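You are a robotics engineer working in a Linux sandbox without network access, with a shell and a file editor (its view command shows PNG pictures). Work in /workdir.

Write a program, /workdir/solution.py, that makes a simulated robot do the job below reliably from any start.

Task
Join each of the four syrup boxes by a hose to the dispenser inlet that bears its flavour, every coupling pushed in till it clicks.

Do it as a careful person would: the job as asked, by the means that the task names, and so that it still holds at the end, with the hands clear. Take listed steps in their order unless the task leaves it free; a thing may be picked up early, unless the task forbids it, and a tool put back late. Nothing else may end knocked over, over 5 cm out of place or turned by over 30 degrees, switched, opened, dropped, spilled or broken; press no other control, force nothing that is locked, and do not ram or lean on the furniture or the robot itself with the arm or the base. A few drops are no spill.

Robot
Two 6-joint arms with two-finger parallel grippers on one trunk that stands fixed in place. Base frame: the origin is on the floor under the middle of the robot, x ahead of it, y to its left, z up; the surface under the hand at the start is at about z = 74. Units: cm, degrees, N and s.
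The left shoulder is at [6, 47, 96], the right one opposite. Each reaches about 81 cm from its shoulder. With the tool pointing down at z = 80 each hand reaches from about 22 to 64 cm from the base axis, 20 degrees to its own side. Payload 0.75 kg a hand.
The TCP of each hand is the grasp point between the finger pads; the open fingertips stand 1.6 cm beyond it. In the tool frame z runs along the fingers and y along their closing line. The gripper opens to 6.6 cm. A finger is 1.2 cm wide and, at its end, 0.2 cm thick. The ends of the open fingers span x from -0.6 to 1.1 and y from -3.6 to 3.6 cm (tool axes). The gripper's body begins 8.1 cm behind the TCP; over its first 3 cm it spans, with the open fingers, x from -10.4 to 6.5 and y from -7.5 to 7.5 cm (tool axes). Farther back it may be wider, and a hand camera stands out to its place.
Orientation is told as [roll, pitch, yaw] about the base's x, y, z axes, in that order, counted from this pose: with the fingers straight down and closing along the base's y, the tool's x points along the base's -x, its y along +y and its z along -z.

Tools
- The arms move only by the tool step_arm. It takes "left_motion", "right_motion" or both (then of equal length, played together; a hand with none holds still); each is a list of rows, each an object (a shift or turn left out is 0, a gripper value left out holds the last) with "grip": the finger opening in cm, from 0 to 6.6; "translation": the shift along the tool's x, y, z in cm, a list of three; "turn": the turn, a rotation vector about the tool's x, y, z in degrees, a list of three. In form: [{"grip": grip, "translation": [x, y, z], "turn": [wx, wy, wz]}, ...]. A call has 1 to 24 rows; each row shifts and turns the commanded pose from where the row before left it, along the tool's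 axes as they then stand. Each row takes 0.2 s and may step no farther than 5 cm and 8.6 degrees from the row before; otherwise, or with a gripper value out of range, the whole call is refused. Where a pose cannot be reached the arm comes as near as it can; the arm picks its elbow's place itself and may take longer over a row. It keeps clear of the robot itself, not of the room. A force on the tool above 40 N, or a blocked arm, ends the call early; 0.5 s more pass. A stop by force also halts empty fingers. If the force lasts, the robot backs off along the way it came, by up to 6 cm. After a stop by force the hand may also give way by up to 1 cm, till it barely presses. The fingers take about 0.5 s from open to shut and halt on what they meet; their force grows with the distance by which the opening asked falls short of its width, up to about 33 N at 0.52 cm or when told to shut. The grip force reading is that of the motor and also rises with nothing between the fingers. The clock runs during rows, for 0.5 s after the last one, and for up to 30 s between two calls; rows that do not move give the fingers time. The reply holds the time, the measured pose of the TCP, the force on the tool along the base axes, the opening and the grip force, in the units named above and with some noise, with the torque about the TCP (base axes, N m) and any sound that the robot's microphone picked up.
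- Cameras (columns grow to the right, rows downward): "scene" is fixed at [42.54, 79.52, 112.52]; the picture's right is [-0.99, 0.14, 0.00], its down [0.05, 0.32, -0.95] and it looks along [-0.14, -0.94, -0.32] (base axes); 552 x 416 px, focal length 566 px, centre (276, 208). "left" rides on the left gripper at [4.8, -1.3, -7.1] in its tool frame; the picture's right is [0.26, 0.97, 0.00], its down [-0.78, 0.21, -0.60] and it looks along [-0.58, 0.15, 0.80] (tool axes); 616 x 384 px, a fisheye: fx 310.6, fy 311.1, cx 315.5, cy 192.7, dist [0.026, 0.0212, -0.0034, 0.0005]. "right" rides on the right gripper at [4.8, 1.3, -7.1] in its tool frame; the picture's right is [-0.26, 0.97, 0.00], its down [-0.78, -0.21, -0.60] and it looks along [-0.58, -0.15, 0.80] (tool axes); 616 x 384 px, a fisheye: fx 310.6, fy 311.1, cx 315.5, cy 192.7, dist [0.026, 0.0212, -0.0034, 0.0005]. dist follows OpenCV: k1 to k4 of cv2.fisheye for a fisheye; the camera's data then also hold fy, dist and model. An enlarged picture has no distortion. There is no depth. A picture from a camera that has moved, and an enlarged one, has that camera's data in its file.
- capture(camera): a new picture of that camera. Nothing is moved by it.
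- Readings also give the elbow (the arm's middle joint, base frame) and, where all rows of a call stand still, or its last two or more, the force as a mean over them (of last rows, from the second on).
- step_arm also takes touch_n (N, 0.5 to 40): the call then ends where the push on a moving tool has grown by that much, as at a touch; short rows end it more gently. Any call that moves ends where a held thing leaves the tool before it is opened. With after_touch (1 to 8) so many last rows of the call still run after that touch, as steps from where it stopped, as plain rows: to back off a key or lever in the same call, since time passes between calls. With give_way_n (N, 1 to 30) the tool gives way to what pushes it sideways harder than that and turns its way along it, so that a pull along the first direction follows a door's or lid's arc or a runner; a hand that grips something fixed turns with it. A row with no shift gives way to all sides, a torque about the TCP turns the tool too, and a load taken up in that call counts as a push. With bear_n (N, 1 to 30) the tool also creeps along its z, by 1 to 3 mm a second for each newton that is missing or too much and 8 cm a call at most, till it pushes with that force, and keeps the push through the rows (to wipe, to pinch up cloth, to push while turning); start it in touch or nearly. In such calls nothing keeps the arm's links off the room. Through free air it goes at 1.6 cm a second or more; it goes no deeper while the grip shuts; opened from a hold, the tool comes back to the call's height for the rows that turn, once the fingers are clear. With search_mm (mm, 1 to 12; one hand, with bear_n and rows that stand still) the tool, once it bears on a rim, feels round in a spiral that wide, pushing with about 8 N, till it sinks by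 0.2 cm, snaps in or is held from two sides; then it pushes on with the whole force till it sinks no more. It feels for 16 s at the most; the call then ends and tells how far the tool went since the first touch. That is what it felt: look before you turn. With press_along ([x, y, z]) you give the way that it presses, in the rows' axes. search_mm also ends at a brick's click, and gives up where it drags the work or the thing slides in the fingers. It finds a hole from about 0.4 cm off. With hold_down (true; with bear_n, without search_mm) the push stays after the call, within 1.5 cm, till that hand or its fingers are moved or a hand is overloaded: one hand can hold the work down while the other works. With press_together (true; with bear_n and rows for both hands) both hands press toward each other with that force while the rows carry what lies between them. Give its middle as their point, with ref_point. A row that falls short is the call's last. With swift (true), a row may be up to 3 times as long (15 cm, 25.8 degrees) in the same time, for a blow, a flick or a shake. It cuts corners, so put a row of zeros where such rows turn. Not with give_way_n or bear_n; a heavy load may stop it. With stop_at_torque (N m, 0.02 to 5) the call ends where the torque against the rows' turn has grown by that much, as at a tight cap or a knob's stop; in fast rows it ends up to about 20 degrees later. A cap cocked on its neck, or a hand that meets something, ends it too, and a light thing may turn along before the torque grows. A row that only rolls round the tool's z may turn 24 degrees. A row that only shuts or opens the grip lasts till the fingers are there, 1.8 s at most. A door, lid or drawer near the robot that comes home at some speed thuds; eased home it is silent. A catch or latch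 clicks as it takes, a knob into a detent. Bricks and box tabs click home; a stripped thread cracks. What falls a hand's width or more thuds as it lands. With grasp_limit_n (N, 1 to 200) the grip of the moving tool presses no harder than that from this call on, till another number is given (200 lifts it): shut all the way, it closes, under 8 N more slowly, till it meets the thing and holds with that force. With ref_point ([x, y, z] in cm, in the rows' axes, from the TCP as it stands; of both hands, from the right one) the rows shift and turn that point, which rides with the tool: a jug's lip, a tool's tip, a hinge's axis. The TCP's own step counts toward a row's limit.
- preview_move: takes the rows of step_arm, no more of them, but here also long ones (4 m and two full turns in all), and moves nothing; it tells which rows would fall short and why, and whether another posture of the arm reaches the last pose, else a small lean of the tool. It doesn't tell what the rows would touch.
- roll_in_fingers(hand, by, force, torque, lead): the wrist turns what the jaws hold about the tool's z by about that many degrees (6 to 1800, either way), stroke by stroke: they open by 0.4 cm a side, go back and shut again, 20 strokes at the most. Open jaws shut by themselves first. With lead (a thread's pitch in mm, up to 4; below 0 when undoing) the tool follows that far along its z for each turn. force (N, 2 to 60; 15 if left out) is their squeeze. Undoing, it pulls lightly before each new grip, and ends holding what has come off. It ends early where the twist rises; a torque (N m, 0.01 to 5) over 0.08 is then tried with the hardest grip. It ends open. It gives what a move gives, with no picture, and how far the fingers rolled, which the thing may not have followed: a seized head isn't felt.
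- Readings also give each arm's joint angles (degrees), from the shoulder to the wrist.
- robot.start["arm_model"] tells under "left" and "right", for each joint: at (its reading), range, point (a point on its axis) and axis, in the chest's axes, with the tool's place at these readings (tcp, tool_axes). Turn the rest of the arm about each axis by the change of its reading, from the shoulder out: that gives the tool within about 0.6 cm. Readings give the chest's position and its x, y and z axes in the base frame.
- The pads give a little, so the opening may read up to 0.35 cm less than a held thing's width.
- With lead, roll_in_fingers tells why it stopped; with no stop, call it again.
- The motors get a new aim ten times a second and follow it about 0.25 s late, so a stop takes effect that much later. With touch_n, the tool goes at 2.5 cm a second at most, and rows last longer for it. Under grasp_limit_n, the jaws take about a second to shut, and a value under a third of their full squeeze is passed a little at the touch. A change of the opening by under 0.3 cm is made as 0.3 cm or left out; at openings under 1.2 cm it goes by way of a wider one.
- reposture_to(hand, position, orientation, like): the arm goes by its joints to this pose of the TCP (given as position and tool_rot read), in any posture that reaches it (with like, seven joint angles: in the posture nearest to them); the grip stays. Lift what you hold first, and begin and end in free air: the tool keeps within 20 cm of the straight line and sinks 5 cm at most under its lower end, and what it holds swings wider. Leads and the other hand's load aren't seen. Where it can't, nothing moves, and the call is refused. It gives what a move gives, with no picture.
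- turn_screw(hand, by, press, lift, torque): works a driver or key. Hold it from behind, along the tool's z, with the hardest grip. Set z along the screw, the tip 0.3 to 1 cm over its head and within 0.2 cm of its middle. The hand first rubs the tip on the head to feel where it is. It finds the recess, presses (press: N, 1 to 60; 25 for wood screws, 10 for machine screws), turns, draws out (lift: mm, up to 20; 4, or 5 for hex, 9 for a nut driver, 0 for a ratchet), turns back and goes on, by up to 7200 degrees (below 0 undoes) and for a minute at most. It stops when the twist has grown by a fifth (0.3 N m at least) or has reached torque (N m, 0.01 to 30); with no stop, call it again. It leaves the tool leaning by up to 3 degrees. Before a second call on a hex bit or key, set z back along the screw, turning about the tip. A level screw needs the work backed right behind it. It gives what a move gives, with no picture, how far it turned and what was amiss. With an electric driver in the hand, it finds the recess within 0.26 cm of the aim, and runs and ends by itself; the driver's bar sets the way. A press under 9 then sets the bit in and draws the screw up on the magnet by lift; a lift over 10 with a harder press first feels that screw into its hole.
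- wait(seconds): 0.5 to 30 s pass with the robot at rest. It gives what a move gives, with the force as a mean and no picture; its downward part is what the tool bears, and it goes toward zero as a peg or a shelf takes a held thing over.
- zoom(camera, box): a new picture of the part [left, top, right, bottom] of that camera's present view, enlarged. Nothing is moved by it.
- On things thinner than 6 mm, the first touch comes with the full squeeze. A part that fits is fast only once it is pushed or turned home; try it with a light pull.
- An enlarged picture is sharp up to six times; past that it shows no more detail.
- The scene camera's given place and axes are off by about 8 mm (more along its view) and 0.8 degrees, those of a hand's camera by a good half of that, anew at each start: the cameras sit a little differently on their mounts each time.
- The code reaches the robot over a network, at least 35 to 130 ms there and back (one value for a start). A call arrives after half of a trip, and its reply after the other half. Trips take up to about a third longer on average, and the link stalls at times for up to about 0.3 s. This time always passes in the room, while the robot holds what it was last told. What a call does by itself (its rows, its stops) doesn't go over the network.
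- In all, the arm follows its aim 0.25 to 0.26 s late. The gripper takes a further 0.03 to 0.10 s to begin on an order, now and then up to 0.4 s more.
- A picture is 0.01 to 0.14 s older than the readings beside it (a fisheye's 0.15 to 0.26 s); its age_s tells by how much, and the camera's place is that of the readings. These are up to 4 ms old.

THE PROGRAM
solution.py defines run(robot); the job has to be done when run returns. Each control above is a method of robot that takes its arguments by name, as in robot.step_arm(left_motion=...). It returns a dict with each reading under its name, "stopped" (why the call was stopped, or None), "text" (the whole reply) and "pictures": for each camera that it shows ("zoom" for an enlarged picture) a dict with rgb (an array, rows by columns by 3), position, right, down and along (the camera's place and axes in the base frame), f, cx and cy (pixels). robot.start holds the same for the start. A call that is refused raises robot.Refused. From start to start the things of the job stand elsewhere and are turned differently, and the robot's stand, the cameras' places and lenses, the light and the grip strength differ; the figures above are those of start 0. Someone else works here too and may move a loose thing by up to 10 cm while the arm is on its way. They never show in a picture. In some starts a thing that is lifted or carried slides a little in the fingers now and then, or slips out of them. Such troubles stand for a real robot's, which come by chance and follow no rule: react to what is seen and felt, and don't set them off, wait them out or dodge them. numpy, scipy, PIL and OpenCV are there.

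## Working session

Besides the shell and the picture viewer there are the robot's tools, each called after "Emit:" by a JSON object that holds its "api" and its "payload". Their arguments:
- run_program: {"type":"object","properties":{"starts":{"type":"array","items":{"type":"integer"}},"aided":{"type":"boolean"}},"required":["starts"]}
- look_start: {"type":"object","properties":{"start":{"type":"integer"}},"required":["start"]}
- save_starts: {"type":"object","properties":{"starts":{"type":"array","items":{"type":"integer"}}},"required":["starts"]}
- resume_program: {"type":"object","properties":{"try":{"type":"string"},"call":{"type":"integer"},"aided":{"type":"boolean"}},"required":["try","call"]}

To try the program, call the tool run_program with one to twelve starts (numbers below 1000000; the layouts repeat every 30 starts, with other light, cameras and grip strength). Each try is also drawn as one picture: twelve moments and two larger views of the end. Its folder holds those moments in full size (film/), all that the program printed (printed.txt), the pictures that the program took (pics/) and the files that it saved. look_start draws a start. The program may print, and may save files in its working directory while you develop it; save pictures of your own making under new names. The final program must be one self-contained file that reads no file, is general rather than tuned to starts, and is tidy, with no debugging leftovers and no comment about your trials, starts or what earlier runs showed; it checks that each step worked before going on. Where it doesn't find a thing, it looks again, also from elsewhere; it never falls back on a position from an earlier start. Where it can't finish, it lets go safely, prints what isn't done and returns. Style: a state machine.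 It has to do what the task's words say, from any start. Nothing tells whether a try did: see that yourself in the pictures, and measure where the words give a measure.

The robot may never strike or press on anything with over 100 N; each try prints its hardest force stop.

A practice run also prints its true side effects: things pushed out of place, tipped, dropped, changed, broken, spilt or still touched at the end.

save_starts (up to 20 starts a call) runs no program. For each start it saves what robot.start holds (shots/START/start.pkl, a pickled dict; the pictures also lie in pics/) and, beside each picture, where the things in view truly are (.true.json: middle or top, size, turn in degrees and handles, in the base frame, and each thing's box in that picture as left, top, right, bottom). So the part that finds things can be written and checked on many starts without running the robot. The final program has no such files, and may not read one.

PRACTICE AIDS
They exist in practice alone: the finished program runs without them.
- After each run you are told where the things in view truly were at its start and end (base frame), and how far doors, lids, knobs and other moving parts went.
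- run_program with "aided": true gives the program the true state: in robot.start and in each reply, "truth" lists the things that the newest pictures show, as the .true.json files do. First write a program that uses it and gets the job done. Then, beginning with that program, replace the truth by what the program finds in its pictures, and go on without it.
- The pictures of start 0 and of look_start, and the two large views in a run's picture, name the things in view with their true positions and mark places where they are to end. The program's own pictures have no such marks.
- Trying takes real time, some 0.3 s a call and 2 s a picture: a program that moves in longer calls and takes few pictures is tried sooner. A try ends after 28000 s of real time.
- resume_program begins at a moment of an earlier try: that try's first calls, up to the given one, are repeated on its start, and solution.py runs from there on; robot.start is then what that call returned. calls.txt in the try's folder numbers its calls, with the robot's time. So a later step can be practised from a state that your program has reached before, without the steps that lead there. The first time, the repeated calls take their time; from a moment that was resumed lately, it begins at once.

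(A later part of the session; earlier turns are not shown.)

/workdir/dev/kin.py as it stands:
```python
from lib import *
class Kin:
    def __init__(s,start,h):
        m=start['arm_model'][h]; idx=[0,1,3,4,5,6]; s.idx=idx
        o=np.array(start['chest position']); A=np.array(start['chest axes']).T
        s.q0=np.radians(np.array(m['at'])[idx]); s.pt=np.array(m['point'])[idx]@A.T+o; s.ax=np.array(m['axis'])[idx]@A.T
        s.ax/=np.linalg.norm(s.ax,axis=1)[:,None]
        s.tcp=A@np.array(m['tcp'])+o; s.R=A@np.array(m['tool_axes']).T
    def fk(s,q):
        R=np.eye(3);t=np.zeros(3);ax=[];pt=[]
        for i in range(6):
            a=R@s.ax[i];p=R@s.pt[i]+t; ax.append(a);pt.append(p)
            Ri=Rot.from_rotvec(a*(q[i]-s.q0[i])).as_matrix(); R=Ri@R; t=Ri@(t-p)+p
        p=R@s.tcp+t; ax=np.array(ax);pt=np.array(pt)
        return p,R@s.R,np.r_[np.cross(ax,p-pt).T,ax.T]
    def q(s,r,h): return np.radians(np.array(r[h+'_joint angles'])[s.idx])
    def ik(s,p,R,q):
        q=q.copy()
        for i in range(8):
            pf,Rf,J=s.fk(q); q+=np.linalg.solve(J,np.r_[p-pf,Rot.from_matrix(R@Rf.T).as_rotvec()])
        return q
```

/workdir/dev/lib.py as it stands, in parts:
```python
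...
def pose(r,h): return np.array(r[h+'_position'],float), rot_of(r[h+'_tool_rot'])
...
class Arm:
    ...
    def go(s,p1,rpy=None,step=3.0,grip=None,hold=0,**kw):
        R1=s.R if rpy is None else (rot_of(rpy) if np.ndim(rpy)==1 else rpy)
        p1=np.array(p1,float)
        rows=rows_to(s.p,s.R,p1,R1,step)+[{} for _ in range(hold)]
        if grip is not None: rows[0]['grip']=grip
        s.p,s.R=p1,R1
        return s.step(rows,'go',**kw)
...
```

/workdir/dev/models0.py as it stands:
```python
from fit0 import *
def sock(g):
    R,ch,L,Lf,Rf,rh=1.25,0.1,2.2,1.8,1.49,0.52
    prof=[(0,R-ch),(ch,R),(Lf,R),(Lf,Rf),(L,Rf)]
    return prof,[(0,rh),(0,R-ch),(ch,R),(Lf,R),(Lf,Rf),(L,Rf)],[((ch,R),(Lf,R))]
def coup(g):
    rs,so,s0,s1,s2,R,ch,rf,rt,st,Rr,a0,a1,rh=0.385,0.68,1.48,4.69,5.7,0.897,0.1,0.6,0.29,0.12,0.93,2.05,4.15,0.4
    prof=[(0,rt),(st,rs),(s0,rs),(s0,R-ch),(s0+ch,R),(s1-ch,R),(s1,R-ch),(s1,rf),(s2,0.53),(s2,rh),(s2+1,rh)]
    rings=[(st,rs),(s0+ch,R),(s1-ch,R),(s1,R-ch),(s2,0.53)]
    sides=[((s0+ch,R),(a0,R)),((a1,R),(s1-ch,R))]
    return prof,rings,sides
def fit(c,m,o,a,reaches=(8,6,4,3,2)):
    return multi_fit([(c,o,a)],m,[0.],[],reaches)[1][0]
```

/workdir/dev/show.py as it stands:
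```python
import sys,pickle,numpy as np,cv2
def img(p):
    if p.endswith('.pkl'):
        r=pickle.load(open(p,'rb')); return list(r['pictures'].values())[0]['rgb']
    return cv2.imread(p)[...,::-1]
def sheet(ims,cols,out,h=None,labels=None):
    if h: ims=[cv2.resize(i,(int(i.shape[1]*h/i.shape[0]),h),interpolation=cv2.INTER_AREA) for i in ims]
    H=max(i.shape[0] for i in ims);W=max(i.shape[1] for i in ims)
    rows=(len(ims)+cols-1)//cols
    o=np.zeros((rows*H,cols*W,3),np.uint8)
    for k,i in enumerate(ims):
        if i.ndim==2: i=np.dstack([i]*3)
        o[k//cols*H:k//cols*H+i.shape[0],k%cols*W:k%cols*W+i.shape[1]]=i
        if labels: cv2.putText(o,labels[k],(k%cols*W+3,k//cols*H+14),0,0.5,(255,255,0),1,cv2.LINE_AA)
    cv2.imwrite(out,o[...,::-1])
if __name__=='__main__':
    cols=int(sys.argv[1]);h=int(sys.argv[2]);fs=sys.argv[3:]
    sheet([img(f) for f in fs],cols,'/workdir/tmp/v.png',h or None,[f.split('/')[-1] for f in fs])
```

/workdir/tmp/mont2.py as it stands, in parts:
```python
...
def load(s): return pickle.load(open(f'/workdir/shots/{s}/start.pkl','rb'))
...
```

View /workdir/tmp/v.png

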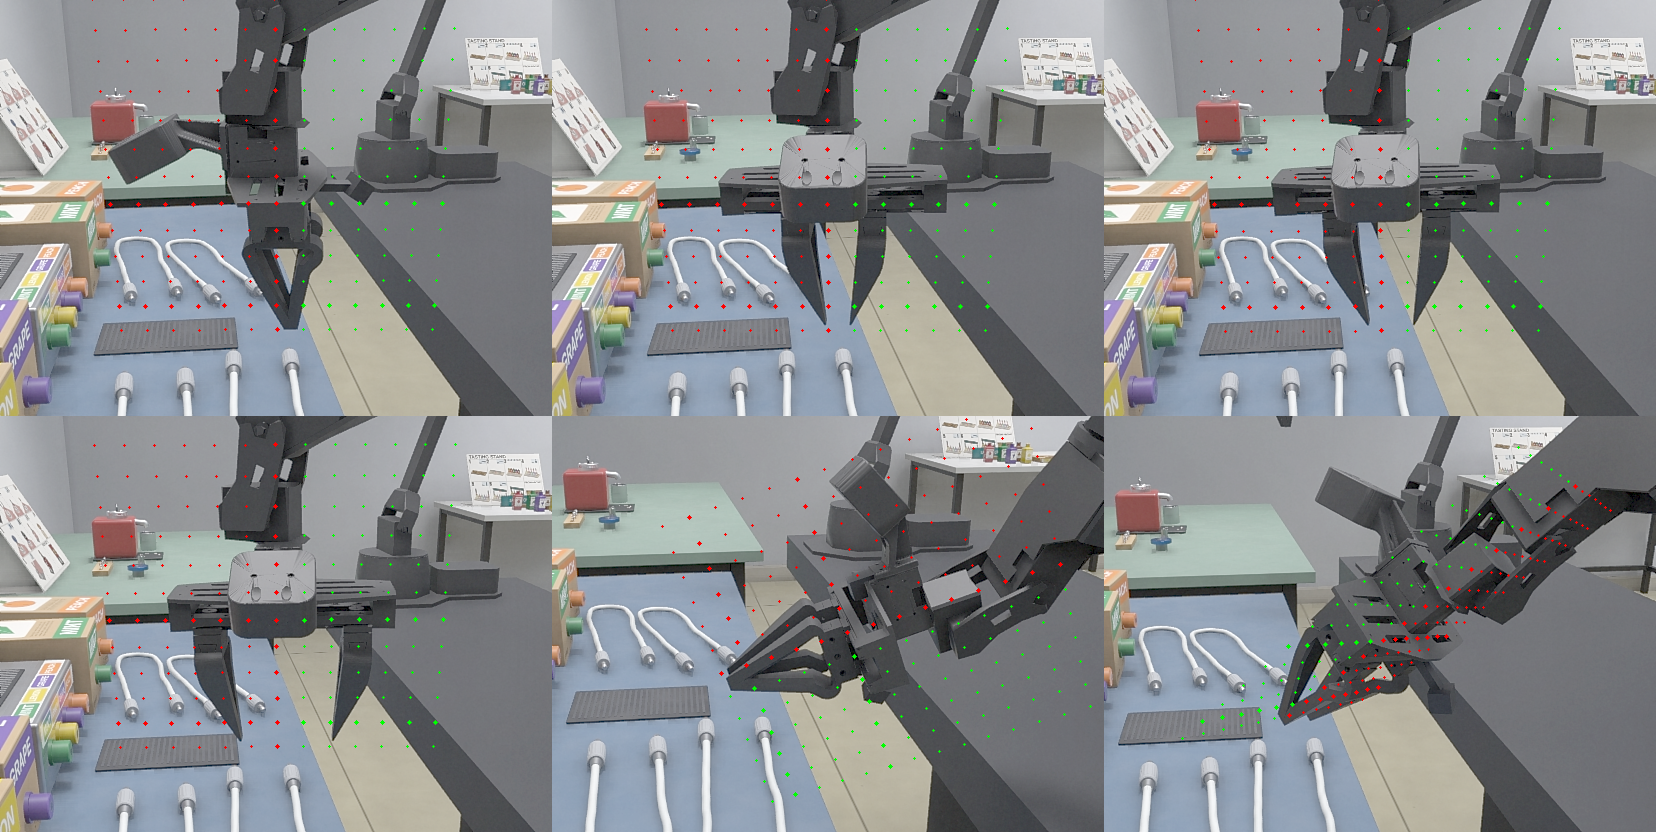

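```bash
cd /workdir; python3 dev/show.py 3 616 runs/008_start0/{a4,b0,b3}.pkl; cat runs/008_start0/log.txt | cut -c1-200 | head -22
```

```text
go cmd [49.8  9.5 88. ] -> [49.45, 9.43, 88.15] [-0.3, -19.9, -89.8] F [-10.0, 6.1, -0.8] op 3.49 0.0 t 3.4  
go cmd [49.8  9.3 78.5] -> [49.99, 8.96, 79.09] [0.4, -20.6, -90.0] F [2.0, -1.2, 1.9] op 3.49 0.0 t 4.9  
go cmd [49.87  9.06 75.68] -> [49.87, 9.06, 75.68] [0.1, -20.4, -90.1] F [-2.6, 1.5, 0.4] op 3.52 0.6 t 7.3 stopped in row 5 (left hand): the force on the tool changed by as much as was asked; the com
grip cmd [49.87  9.06 75.68] -> [49.79, 9.15, 75.67] [-0.1, -20.1, -90.2] F [0.8, -0.9, 0.3] op 1.66 33.3 t 8.3  
in hand [-2.51 -0.29  2.48] [ 0.93 -0.01 -0.37]
go cmd [49.87  9.06 80.68] -> [49.45, 9.42, 79.6] [-1.2, -19.3, -90.0] F [5.7, -3.5, -4.5] op 1.66 33.6 t 9.8  
go cmd [48. 15. 80.] -> [48.08, 15.49, 79.64] [0.8, -19.5, -0.1] F [4.4, -2.1, -1.8] op 1.65 32.7 t 13.1  
go cmd [50.5 14.  79. ] -> [50.2, 14.03, 79.43] [0.3, -20.0, -0.3] F [-7.1, 5.8, 1.2] op 1.65 32.6 t 14.1  
b0 in hand [-2.45 -0.24  2.48] [ 0.93 -0.   -0.37] socket [56.06 14.26 77.95] [1.   0.02 0.02] tip [53.35 13.79 77.93] [ 1.    0.   -0.03] rel [2.71 0.47 0.01]
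go cmd [51.93 14.38 78.82] -> [51.57, 14.52, 79.12] [0.5, -22.7, 0.5] F [-7.4, 5.9, 1.8] op 1.65 32.9 t 15.8  
b1 in hand [-2.47 -0.22  2.5 ] [ 0.93 -0.   -0.37] socket [56.11 14.24 77.96] [1.   0.02 0.03] tip [54.82 14.35 77.76] [1.   0.02 0.02] rel [ 1.29 -0.11  0.2 ]
go cmd [52.32 14.25 79.  ] -> [51.92, 14.29, 79.32] [0.5, -22.8, 0.7] F [-6.9, 6.5, 2.2] op 1.65 33.2 t 17.3  
b2 in hand [-2.46 -0.23  2.49] [ 0.93 -0.   -0.37] socket [56.09 14.23 77.95] [1.   0.02 0.02] tip [55.16 14.12 77.97] [1.   0.02 0.02] rel [ 0.93  0.11 -0.02]
go cmd [52.55 14.34 78.96] -> [52.14, 14.41, 79.21] [0.5, -22.8, 0.7] F [-7.4, 5.8, 2.0] op 1.65 32.7 t 18.9  
b3 in hand [-2.44 -0.19  2.49] [ 0.93 -0.   -0.37] socket [56.07 14.22 77.95] [1.   0.02 0.02] tip [55.36 14.28 77.86] [1.   0.02 0.02] rel [ 0.71 -0.06  0.09]
go cmd [52.77 14.28 79.03] -> [52.4, 14.32, 79.28] [0.5, -22.8, 0.7] F [-7.5, 5.6, 0.3] op 1.65 32.8 t 20.3  
b4 in hand [-2.47 -0.22  2.47] [ 0.93 -0.   -0.37] socket [56.09 14.21 77.95] [1.   0.02 0.02] tip [55.64 14.16 77.96] [1.   0.02 0.02] rel [ 0.45  0.05 -0.02]
go cmd [53.12 14.28 79.04] -> [52.75, 14.33, 79.31] [0.4, -22.8, 0.7] F [-8.1, 6.4, 2.2] op 1.65 33.1 t 21.9  
go cmd [53.47 14.29 79.05] -> [53.08, 14.38, 79.31] [0.6, -22.7, 0.7] F [-9.4, 7.3, 2.2] op 1.65 32.9 t 22.8  
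go cmd [53.82 14.3  79.05] -> [53.21, 14.36, 79.31] [0.7, -22.4, 0.7] F [-11.9, 7.5, 4.5] op 1.65 33.1 t 23.8  
c2 in hand [-2.46 -0.23  2.44] [ 0.93 -0.   -0.37] socket [56.04 14.21 77.94] [1.   0.02 0.02] tip [56.41 14.2  77.99] [1.   0.02 0.01] rel [-0.38  0.   -0.05]
go cmd [54.17 14.31 79.06] -> [53.38, 14.33, 79.32] [0.8, -22.2, 0.8] F [-16.1, 9.5, 6.2] op 1.65 33.4 t 25.4  
```

View /workdir/tmp/v.png

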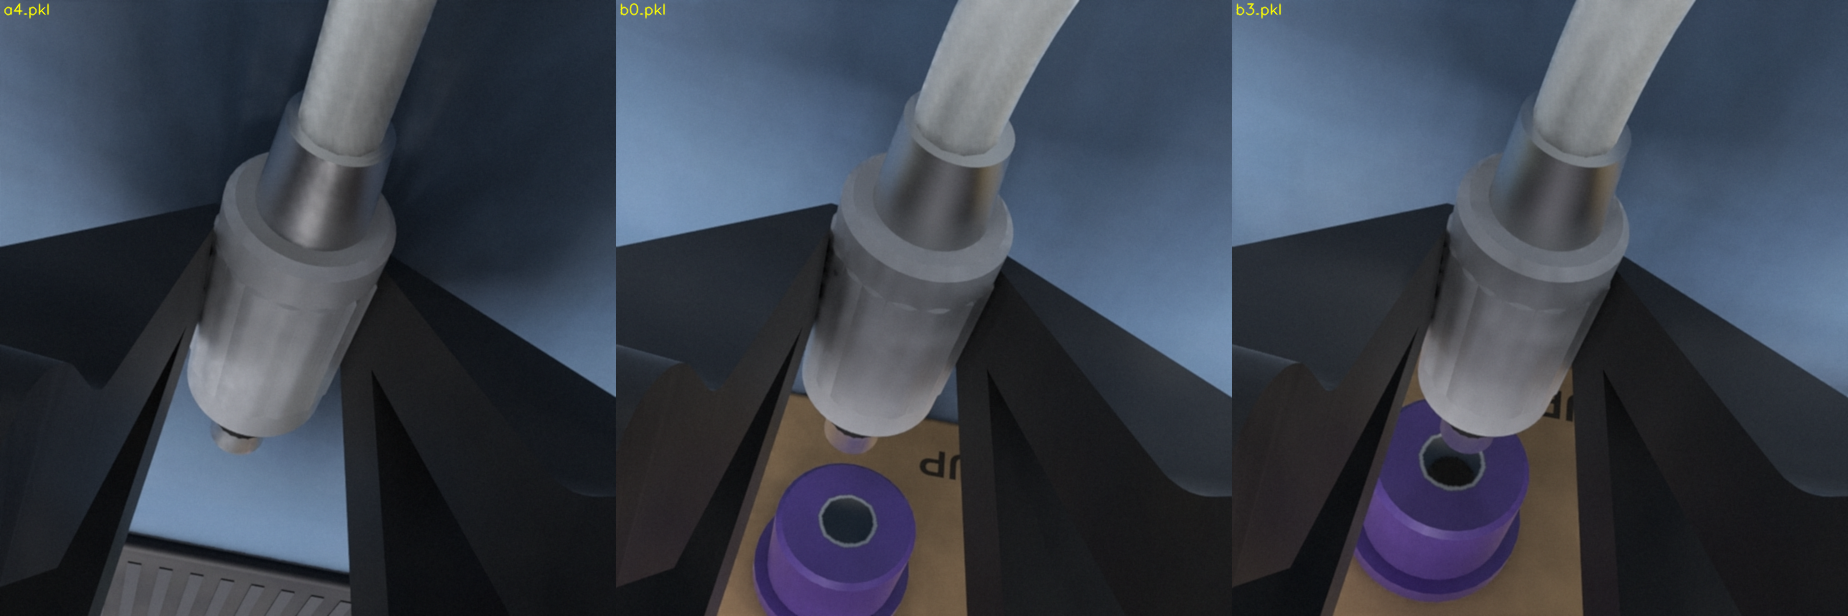

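```bash
cd /workdir; python3 - <<'E'
import pickle,numpy as np
np.set_printoptions(precision=2,suppress=True,linewidth=200)
s=pickle.load(open('shots/0/start.pkl','rb'))
for h in('left','right'):
    for k,v in s['arm_model'][h].items(): print(h,k,np.array(v).tolist() if k!='x' else v)
print([k for k in s])
E
cat > solution.py <<'E'
import sys; sys.path.insert(0,'/workdir/dev')
from models0 import *
from kin import Kin
def run(robot):
    rng=np.random.default_rng(0); D=[]
    for h,sg in(('left',1),('right',-1)):
        L=Arm(robot,h); K=Kin(robot.start,h); 
        for base,rpy in(([50,sg*12,90],[0,-25,0]),([38,sg*5,90],[-sg*20,-25,0]),([40,sg*30,88],[0,-25,-sg*90])):
            L.go(base,rpy,step=4.5); q0=K.ik(L.p,L.R,K.q(L.r,h))
            for k in range(10):
                q=q0+np.radians(rng.uniform(-1,1,6)*[2,2,2,3,3,4]); p,R,_=K.fk(q); qb=K.ik(*pose(L.r,h),q0)
                L.go(p,R,hold=2); qa=K.ik(*pose(L.r,h),q0); J=K.fk(qa)[2].copy(); J[:3]/=100
                D.append((h,qb,q,qa,-J.T@np.r_[L.r[h+'_mean force'],L.r[h+'_torque']]))
        L.go([30,sg*45,100],[0,0,0],step=4.5)
    pickle.dump(D,open('D.pkl','wb'))
E
```

```text
left at [45.82, 28.0, 0.0, 68.35, 0.13, 85.03, 45.56]
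left range [[-175.0, 175.0], [-104.0, 70.0], [0.0, 0.0], [2.0, 178.0], [-175.0, 175.0], [-105.0, 126.0], [-175.0, 175.0]]
left point [[6.0, 47.0, -4.8], [6.0, 47.0, 0.0], [6.0, 47.0, 0.0], [19.48, 33.13, 23.69], [33.33, 18.87, 21.48], [40.26, 11.75, 20.37], [40.07, 11.91, 9.9]]
left axis [[0.0, 0.0, -1.0], [0.7171, 0.6969, 0.0], [0.0, 0.0, 0.0], [0.7171, 0.6969, 0.0], [-0.6927, 0.7127, 0.1106], [0.717, 0.6971, -0.0022], [0.0185, -0.0158, 0.9997]]
left slides [False, False, False, False, False, False, False]
left tcp [39.9, 12.06, 0.4]
left tool_axes [[-0.9998, 0.0034, 0.0177], [0.0037, 0.9999, 0.0157], [-0.0177, 0.0158, -0.9997]]
right at [28.96, 15.33, 0.0, 81.84, -0.01, 84.09, 28.64]
right range [[-175.0, 175.0], [-104.0, 70.0], [0.0, 0.0], [2.0, 178.0], [-175.0, 175.0], [-105.0, 126.0], [-175.0, 175.0]]
right point [[6.0, -47.0, -4.81], [6.0, -47.0, 0.0], [6.0, -47.0, 0.0], [17.96, -40.38, 27.36], [35.33, -30.77, 24.86], [44.01, -25.97, 23.61], [43.81, -26.08, 13.14]]
right axis [[0.0, 0.0, 1.0], [-0.4842, 0.875, 0.0], [0.0, 0.0, 0.0], [-0.4842, 0.875, 0.0], [0.8681, 0.4804, -0.1248], [-0.4842, 0.875, -0.0002], [-0.0192, -0.0109, -0.9998]]
right slides [False, False, False, False, False, False, False]
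right tcp [43.63, -26.18, 3.64]
right tool_axes [[-0.9998, -0.0046, 0.0185], [-0.0048, 0.9999, -0.0108], [-0.0184, -0.0108, -0.9998]]
['stopped', 'text', 'time', 'left_position', 'left_tool_rot', 'left_force', 'left_torque', 'left_opening', 'left_grasp_force', 'left_joint angles', 'left_elbow', 'right_position', 'right_tool_rot', 'right_force', 'right_torque', 'right_opening', 'right_grasp_force', 'right_joint angles', 'right_elbow', 'chest position', 'chest axes', 'pictures', 'arm_model']
```

Emit:
{"api": "run_program", "payload": {"starts": [5,36], "aided": true}}

```text
start 5: the program ran to its end; ended at 95 s after 68 calls; force stops 0; side effects: none; picture: runs/018_start5/film.png
truly, at the start (base frame, cm): syrup hose middle [26.8, 31.1, 74.5]; hose coupling middle [31.0, 15.5, 74.9], turned -152.0 degrees; hose coupling middle [36.7, 18.5, 74.9], turned -153.0 degrees; syrup hose middle [41.7, 27.3, 74.5]; hose coupling middle [39.3, 11.0, 74.9], turned 16.0 degrees; hose coupling middle [45.5, 12.5, 74.9], turned -167.0 degrees; syrup hose middle [31.2, -29.6, 74.5]; hose coupling middle [27.1, -13.6, 74.9], turned -172.0 degrees; hose coupling middle [33.2, -14.1, 74.9], turned -175.0 degrees; syrup hose middle [44.2, -28.3, 74.5]; hose coupling middle [37.8, -13.7, 74.9], turned -169.0 degrees; hose coupling middle [43.3, -12.0, 74.9], turned -170.0 degrees; drip mat middle [39.8, -0.2, 74.2], turned -101.0 degrees; mint syrup box middle [61.0, -19.3, 79.7], turned -89.0 degrees; syrup dispenser middle [62.9, 0.0, 89.0], turned -90.0 degrees; peach syrup box middle [60.9, -35.1, 79.7], turned -96.0 degrees
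truly, at the end (base frame, cm): syrup hose middle [26.8, 31.1, 74.5]; hose coupling middle [31.0, 15.5, 74.9], turned -152.0 degrees; hose coupling middle [36.7, 18.5, 74.9], turned -153.0 degrees; syrup hose middle [41.7, 27.3, 74.5]; hose coupling middle [39.3, 11.0, 74.9], turned 16.0 degrees; hose coupling middle [45.5, 12.5, 74.9], turned -167.0 degrees; syrup hose middle [31.2, -29.6, 74.5]; hose coupling middle [27.1, -13.6, 74.9], turned -172.0 degrees; hose coupling middle [33.2, -14.1, 74.9], turned -175.0 degrees; syrup hose middle [44.2, -28.3, 74.5]; hose coupling middle [37.8, -13.7, 74.9], turned -169.0 degrees; hose coupling middle [43.3, -12.0, 74.9], turned -170.0 degrees; peach syrup box middle [60.9, -35.1, 79.7], turned -96.0 degrees; lemon syrup box middle [61.7, 33.4, 79.7], turned -91.0 degrees

start 36: the program ran to its end; ended at 97 s after 68 calls; force stops 0; side effects: none; picture: runs/018_start36/film.png
truly, at the start (base frame, cm): syrup hose middle [26.4, 25.1, 74.5]; hose coupling middle [27.9, 8.8, 74.9], turned -169.0 degrees; hose coupling middle [32.1, 10.6, 74.9], turned 11.0 degrees; syrup hose middle [42.8, 24.1, 74.7]; hose coupling middle [42.0, 8.0, 74.9], turned -5.0 degrees; hose coupling middle [48.0, 10.0, 75.1], turned -30.0 degrees; syrup hose middle [33.6, -39.4, 74.5]; hose coupling middle [36.1, -23.4, 74.9], turned 160.0 degrees; hose coupling middle [42.4, -25.8, 74.9], turned 123.0 degrees; syrup hose middle [43.6, -32.2, 74.9]; hose coupling middle [41.1, -16.1, 75.0], turned -151.0 degrees; hose coupling middle [47.4, -16.6, 74.9], turned 178.0 degrees; drip mat middle [37.7, -5.7, 74.2], turned -81.0 degrees; mint syrup box middle [61.7, -23.8, 79.7], turned -89.0 degrees; grape syrup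 box middle [62.9, 15.0, 79.7], turned -90.0 degrees; syrup dispenser middle [62.9, -5.0, 89.0], turned -90.0 degrees
truly, at the end (base frame, cm): syrup hose middle [26.4, 25.1, 74.5]; hose coupling middle [27.9, 8.8, 74.9], turned -169.0 degrees; hose coupling middle [32.1, 10.6, 74.9], turned 11.0 degrees; syrup hose middle [42.8, 24.1, 74.7]; hose coupling middle [42.0, 8.0, 74.9], turned -5.0 degrees; hose coupling middle [48.0, 10.0, 75.1], turned -30.0 degrees; syrup hose middle [33.6, -39.4, 74.5]; hose coupling middle [36.1, -23.4, 74.9], turned 160.0 degrees; hose coupling middle [42.4, -25.8, 74.9], turned 123.0 degrees; syrup hose middle [43.6, -32.2, 74.9]; hose coupling middle [41.1, -16.1, 75.0], turned -151.0 degrees; hose coupling middle [47.4, -16.6, 74.9], turned 178.0 degrees; peach syrup box middle [61.1, -40.8, 79.7], turned -97.0 degrees; lemon syrup box middle [62.0, 28.5, 79.7], turned -87.0 degrees; mint syrup box middle [61.7, -23.8, 79.7], turned -89.0 degrees
```

```bash
cd /workdir; cat > tmp/db.py <<'E'
import pickle,numpy as np,cv2
np.set_printoptions(precision=2,suppress=True,linewidth=200)
for s in (5,36):
    D=pickle.load(open(f'runs/018_start{s}/D.pkl','rb'))
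    for h in('left','right'):
        d=[x for x in D if x[0]==h]; qb,q,qa,tau=[np.array([x[i] for x in d]) for i in(1,2,3,4)]
        sg=np.sign(qa-qb); e=np.degrees(q-qa); print(s,h)
        for j in range(6):
            mv=np.abs(np.degrees(qa-qb))[:,j]>0.25
            A=np.c_[sg[mv,j],np.ones(mv.sum())]; x=np.linalg.lstsq(A,e[mv,j],rcond=None)[0]; y=np.linalg.lstsq(A,tau[mv,j],rcond=None)[0]
            k=np.polyfit(np.radians(e[:,j]),tau[:,j],1)
            print('  j',j,'n',mv.sum(),'band,bias',x,'res %.3f'%np.std(e[mv,j]-A@x),'tau',y,'K',k)
E
python3 tmp/db.py
```

```text
5 left
  j 0 n 23 band,bias [0.26 0.1 ] res 0.124 tau [0.19 0.05] K [32.68  0.01]
  j 1 n 17 band,bias [ 0.64 -0.25] res 0.298 tau [ 0.86 -0.15] K [69.82  0.13]
  j 2 n 26 band,bias [0.32 0.14] res 0.290 tau [ 1.25 -0.06] K [118.2   -0.22]
  j 3 n 28 band,bias [ 0.04 -0.33] res 0.320 tau [0.05 0.03] K [2.99 0.03]
  j 4 n 24 band,bias [ 0.05 -0.4 ] res 0.290 tau [0.23 0.07] K [4.36 0.15]
  j 5 n 28 band,bias [0.26 0.21] res 0.308 tau [ 0.07 -0.01] K [ 7.53 -0.04]
5 right
  j 0 n 26 band,bias [ 0.28 -0.03] res 0.134 tau [0.24 0.01] K [31.8  -0.01]
  j 1 n 19 band,bias [ 0.61 -0.2 ] res 0.142 tau [ 0.7  -0.36] K [59.83 -0.11]
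  j 2 n 24 band,bias [ 0.46 -0.13] res 0.214 tau [ 1.76 -0.21] K [164.     0.24]
  j 3 n 26 band,bias [ 0.04 -0.23] res 0.629 tau [ 0.1  -0.01] K [-4.19 -0.03]
  j 4 n 29 band,bias [ 0.09 -0.05] res 0.308 tau [-0.25 -0.1 ] K [16.19 -0.1 ]
  j 5 n 26 band,bias [0.29 0.08] res 0.537 tau [ 0.07 -0.01] K [ 4.57 -0.02]
36 left
  j 0 n 22 band,bias [0.23 0.07] res 0.157 tau [ 0.21 -0.01] K [50.58 -0.09]
  j 1 n 18 band,bias [ 0.7  -0.22] res 0.336 tau [ 0.96 -0.21] K [67.98  0.06]
  j 2 n 23 band,bias [0.32 0.13] res 0.407 tau [ 1.44 -0.15] K [106.07  -0.23]
  j 3 n 28 band,bias [ 0.05 -0.41] res 0.350 tau [0.01 0.03] K [7.49 0.08]
  j 4 n 25 band,bias [ 0.09 -0.38] res 0.303 tau [0.36 0.01] K [11.39  0.15]
  j 5 n 29 band,bias [0.19 0.35] res 0.356 tau [0.05 0.01] K [ 3.92 -0.01]
36 right
  j 0 n 27 band,bias [ 0.28 -0.05] res 0.155 tau [0.24 0.02] K [38.45  0.03]
  j 1 n 19 band,bias [ 0.66 -0.41] res 0.238 tau [ 0.64 -0.31] K [49.41  0.02]
  j 2 n 27 band,bias [0.3  0.17] res 0.299 tau [ 1.34 -0.09] K [127.3   -0.49]
  j 3 n 28 band,bias [ 0.11 -0.07] res 0.519 tau [ 0.06 -0.01] K [0.98 0.  ]
  j 4 n 29 band,bias [ 0.14 -0.28] res 0.326 tau [-0.22 -0.11] K [-1.81 -0.09]
  j 5 n 28 band,bias [0.33 0.09] res 0.437 tau [0.07 0.  ] K [ 4.14 -0.01]
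```

```bash
cd /workdir; python3 - <<'E'
import pickle,numpy as np
np.set_printoptions(precision=2,suppress=True,linewidth=200,formatter={'float':lambda x:'%5.2f'%x})
D=pickle.load(open(f'runs/018_start5/D.pkl','rb'))
for h,qb,q,qa,tau in D[:20]+D[30:50]: print(h[0],np.degrees(qa-qb),np.degrees(q-qa),tau)
E
```

```text
l [ 0.05  0.23 -2.42 -3.19  2.01  3.50] [-0.03 -0.61  0.07 -0.56 -0.72  0.19] [ 0.50 -0.98 -1.54 -0.09 -0.73  0.06]
l [-0.03  1.02  1.01  5.16 -0.07 -6.94] [-0.13  0.20  1.07 -0.21 -0.64 -0.15] [ 0.02  1.26  0.88  0.14  0.13 -0.05]
l [ 0.58 -1.29  0.69 -4.14  0.37  3.24] [ 0.30 -1.30  1.13 -0.63 -0.73  0.91] [-0.29 -0.28  2.03  0.16  1.71  0.02]
l [-1.76 -0.03 -1.58 -0.40 -1.09  1.41] [-0.17  0.29 -0.10 -0.54 -0.80  0.34] [ 0.30 -0.34 -1.61 -0.13 -1.15  0.05]
l [ 0.94  0.04  3.59  4.70 -0.41  0.33] [ 0.15  0.09  0.19 -0.10 -0.30  0.04] [-0.08  0.79  1.39  0.25  0.67  0.08]
l [ 0.11  0.04 -3.13 -0.93 -0.63 -2.75] [ 0.34  0.07 -0.13 -0.73 -0.63  0.07] [ 0.42 -0.56 -1.78 -0.20 -1.20 -0.11]
l [-0.31  1.57  2.53 -2.41  0.11 -0.05] [-0.16  0.50  0.54 -0.50 -0.47  0.22] [-0.23  1.19  0.88 -0.04  0.24 -0.10]
l [ 0.04 -0.70 -1.63  3.10 -1.93  1.64] [ 0.23 -1.01 -0.00 -0.40 -0.61  0.99] [-0.18 -1.55 -0.55  0.01  0.12  0.12]
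l [-1.74  0.74  0.78 -3.73  3.75 -3.77] [-0.07  0.23  0.80 -0.58 -0.46  0.24] [-0.07  1.01  0.63 -0.03  0.12 -0.10]
l [ 0.40 -1.10 -0.72  3.18 -3.58 -0.24] [ 0.53 -1.40  0.17 -0.42 -0.75  0.43] [ 0.08 -1.68 -0.74 -0.09 -0.02 -0.04]
l [ 0.01 -1.38 -0.72  0.67 -1.14  1.65] [ 0.04 -0.96 -0.13 -0.43 -0.66  0.75] [-0.31 -1.55 -0.81 -0.03 -0.14  0.07]
l [-0.62  1.56  0.96 -3.16  1.05  2.31] [-0.15  0.45  0.01 -0.12  0.27  0.48] [-0.09  1.14  0.92  0.04  0.29 -0.01]
l [ 0.27  0.22  0.26  1.73  0.21  0.63] [ 0.54  0.28  0.29  0.07  0.01  0.40] [ 0.30  1.25  1.04  0.27  0.30  0.12]
l [ 2.16 -0.63  0.73  0.59  0.01 -1.48] [ 0.41 -1.06  0.59 -0.09 -0.54  0.20] [ 0.02 -0.68  1.57  0.10  1.06  0.02]
l [-1.81 -0.04  0.12  2.39 -2.76 -0.43] [ 0.08  0.07  0.28  0.13 -0.26  0.17] [-0.30  0.40 -0.09 -0.11 -0.15 -0.07]
l [ 1.86  0.76 -2.28 -0.51  5.10  2.02] [ 0.27  0.25 -0.23  0.23 -0.16 -0.02] [ 0.60 -0.19 -1.91  0.02 -1.08  0.02]
l [-2.52 -0.02  3.22 -0.45 -3.14 -4.91] [-0.32  0.29  0.05  0.43 -0.03 -0.91] [-0.04  0.79  1.08 -0.08  0.36 -0.13]
l [ 1.98 -0.01 -2.16 -0.99  0.04  4.23] [ 0.32  0.10 -0.28 -0.27 -0.29  0.45] [ 0.43 -0.37 -1.71 -0.03 -1.00 -0.00]
l [-2.58  0.06  0.33 -2.87  2.20 -6.82] [-0.15 -0.72  0.78 -0.46 -0.83 -0.04] [-0.34 -0.41  0.91 -0.14  0.71 -0.11]
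l [ 2.44 -0.77  1.59 -0.57  0.26  0.38] [ 0.28 -0.83  0.45  0.33 -0.36 -0.02] [-0.09 -0.55  1.72  0.08  1.19 -0.01]
r [ 1.11  0.11 -0.70  0.25  1.10 -1.67] [ 0.09 -0.48 -0.28  0.06 -0.51 -0.31] [ 0.41 -1.59 -1.97 -0.16 -0.88 -0.03]
r [-1.53  1.80  0.96 -0.40 -3.39  2.35] [-0.24  0.38  0.45 -0.10 -0.24  0.21] [-0.21  1.46  1.26  0.13  0.34  0.03]
r [ 0.04 -1.97  2.30 -0.21 -1.70  2.12] [ 0.23 -0.94 -0.17  0.07  0.33  0.06] [-0.39  0.06  2.58  0.31  1.79  0.10]
r [ 2.00  0.58 -1.96 -2.18  4.18 -3.81] [ 0.05  0.49 -0.86 -0.06  0.15 -0.75] [ 1.02 -0.77 -2.85 -0.31 -1.86 -0.14]
r [-1.24  0.15  1.14 -0.46 -0.33  3.51] [-0.31  0.39  0.57 -0.29 -0.56  0.13] [-0.39  1.49  1.30  0.12  0.35  0.02]
r [-1.41  0.07 -2.20  3.48 -2.96 -2.26] [-0.50 -0.54 -0.83  0.16 -0.08 -0.41] [-0.20 -1.86 -1.87 -0.32 -0.79 -0.06]
r [ 2.17 -0.08  2.22  0.37  4.82 -2.28] [ 0.11 -0.12  0.35  0.03  0.06 -0.27] [-0.31  0.76  1.91  0.12  1.21 -0.04]
r [-2.98 -0.74  0.02 -0.66 -2.17 -0.01] [-0.11 -0.99  0.16 -0.10 -0.28  0.04] [-0.50 -0.62  1.28 -0.08  1.15 -0.07]
r [ 2.36  0.04 -0.10 -1.06 -0.04  4.94] [-0.06 -0.05 -0.37 -0.08 -0.18  0.11] [ 0.60 -1.15 -2.41 -0.16 -1.39  0.05]
r [-2.23  0.57 -1.56  1.88 -0.42  1.63] [-0.15  0.43 -0.87  0.13  0.13  0.07] [ 0.33 -0.39 -2.40 -0.06 -1.75  0.10]
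r [-1.00  0.47  1.16 -0.04  1.39  0.99] [-0.50  0.55  0.44  0.55 -0.16 -0.52] [-0.31  1.37  1.22  0.05  0.46  0.00]
r [ 1.05  0.04 -1.97  2.36 -2.31 -2.14] [ 0.34  0.32 -0.54  0.31 -0.44 -0.59] [ 0.11 -0.48 -1.90 -0.10 -1.09 -0.04]
r [ 1.26  0.02  0.72 -2.37  2.67 -2.09] [ 0.43 -0.24  0.42  0.21 -0.14 -0.42] [ 0.23  0.17  1.72 -0.00  1.01 -0.13]
r [-0.58 -0.03  1.27 -0.65 -0.30  0.39] [-0.14 -0.17  0.41  0.25 -0.33  0.30] [-0.38  0.68  1.74  0.07  0.80  0.05]
r [-1.23 -1.18  0.11 -1.53 -2.45 -0.75] [-0.29 -0.47 -0.74  0.53 -0.22 -0.75] [-0.23 -1.48 -0.37 -0.24  0.07 -0.15]
r [ 0.96  0.86 -1.84  3.62  2.59  7.00] [ 0.28  0.41 -0.50  0.45 -0.33  0.10] [ 0.50 -0.24 -2.33  0.10 -1.28  0.10]
r [ 0.33 -0.21  2.25  1.14 -2.03 -0.84] [ 0.35 -1.09  0.61  0.94 -0.20 -0.88] [-0.07 -0.43  1.98  0.04  1.14 -0.05]
r [ 0.36 -0.05  0.05 -0.86 -1.24 -0.24] [ 0.27 -0.83  0.10  0.16 -0.21 -0.53] [ 0.05 -0.91  0.34 -0.15  0.29 -0.14]
r [-0.79 -1.53 -1.21 -4.06  1.04 -2.62] [-0.31 -0.83 -0.58  0.46 -0.16 -0.62] [-0.20 -2.07 -1.39 -0.27 -0.39 -0.12]
r [-0.56  0.64 -1.47  5.44  1.66  2.41] [-0.33  0.50 -0.19  0.17 -0.56  0.13] [-0.19 -0.28 -2.31 -0.09 -1.21  0.05]
```

```bash
cd /workdir; grep -h -o -i "[^'\[]*out of reach[^']*" runs/*/log.txt runs/*/printed.txt | sort | uniq -c | head; grep -h -o "stopped in row[^'\[]*" runs/*/log.txt runs/*/printed.txt | sed 's/row [0-9]*//' | sort | uniq -c; python3 - <<'E'
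import pickle
r=pickle.load(open('/workdir/runs/017_start0/g5.pkl','rb'));print(r['arm']['text'])
E
```

```text
      1 "left hand out of reach, approached as far as the arm can: row 7 (row 7: the arm can
      3 left hand out of reach, approached as far as the arm can: row 1 (row 1: joint 2 at its end (1 is at the shoulder); short by 0.6 cm and 0.0 degrees)
      1 left hand out of reach, approached as far as the arm can: row 2 (row 2: joint 2 at its end (1 is at the shoulder); short by 1.9 cm and 0.0 degrees)
      1 left hand out of reach, approached as far as the arm can: row 2 (row 2: the arm is stretched; short by 1.4 cm and 3.0 degrees)
      4 stopped in  (left hand): the arm was blocked; the commanded pose is now the measured one
      4 stopped in  (left hand): the arm was blocked; the commanded pose is now the measured one 
      4 stopped in  (left hand): the force on the tool changed by as much as was asked; the commanded pose now lies on the row
      9 stopped in  (left hand): the force on the tool passed its limit at 40 N (the readings are from after the stop); the commanded pose is now the measured one
      7 stopped in  (left hand): the force on the tool passed its limit at 40 N (the readings are from after the stop); the commanded pose is now the measured one 
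time: 17.1
left_position: [35.47, 29.99, 91.42]
left_tool_rot: [18.5, -43.2, -54.5]
left_force: [-1.6, -1.8, -2.8]
left_torque: [-0.02, -0.04, 0.04]
left_opening: 3.21
left_grasp_force: 0.0
left_joint angles: [31.2, -14.0, 0.0, 149.3, -125.7, 2.5, 108.9]
left_elbow: [4.7, 47.81, 126.5]
left hand out of reach, approached as far as the arm can: row 7 (row 7: the arm can't take that pose from this posture; short by 0.0 cm and 6.0 degrees)
right_position: [30.03, -44.92, 110.04]
right_tool_rot: [0.1, 0.9, 0.2]
right_force: [2.4, 0.8, 1.1]
right_torque: [-0.01, 0.0, -0.09]
right_opening: 6.6
right_grasp_force: 0.0
right_joint angles: [4.8, -21.2, 0.0, 103.8, 0.2, 98.3, 4.6]
right_elbow: [0.7, -47.4, 126.11]
left joints allow a turn about the tool's z of: [290.0, -100.0]
chest position: [-0.01, -0.01, 95.98]
chest axes: [[1.0, 0.0, 0.0], [0.0, 1.0, 0.0], [0.0, 0.0, 1.0]]
```

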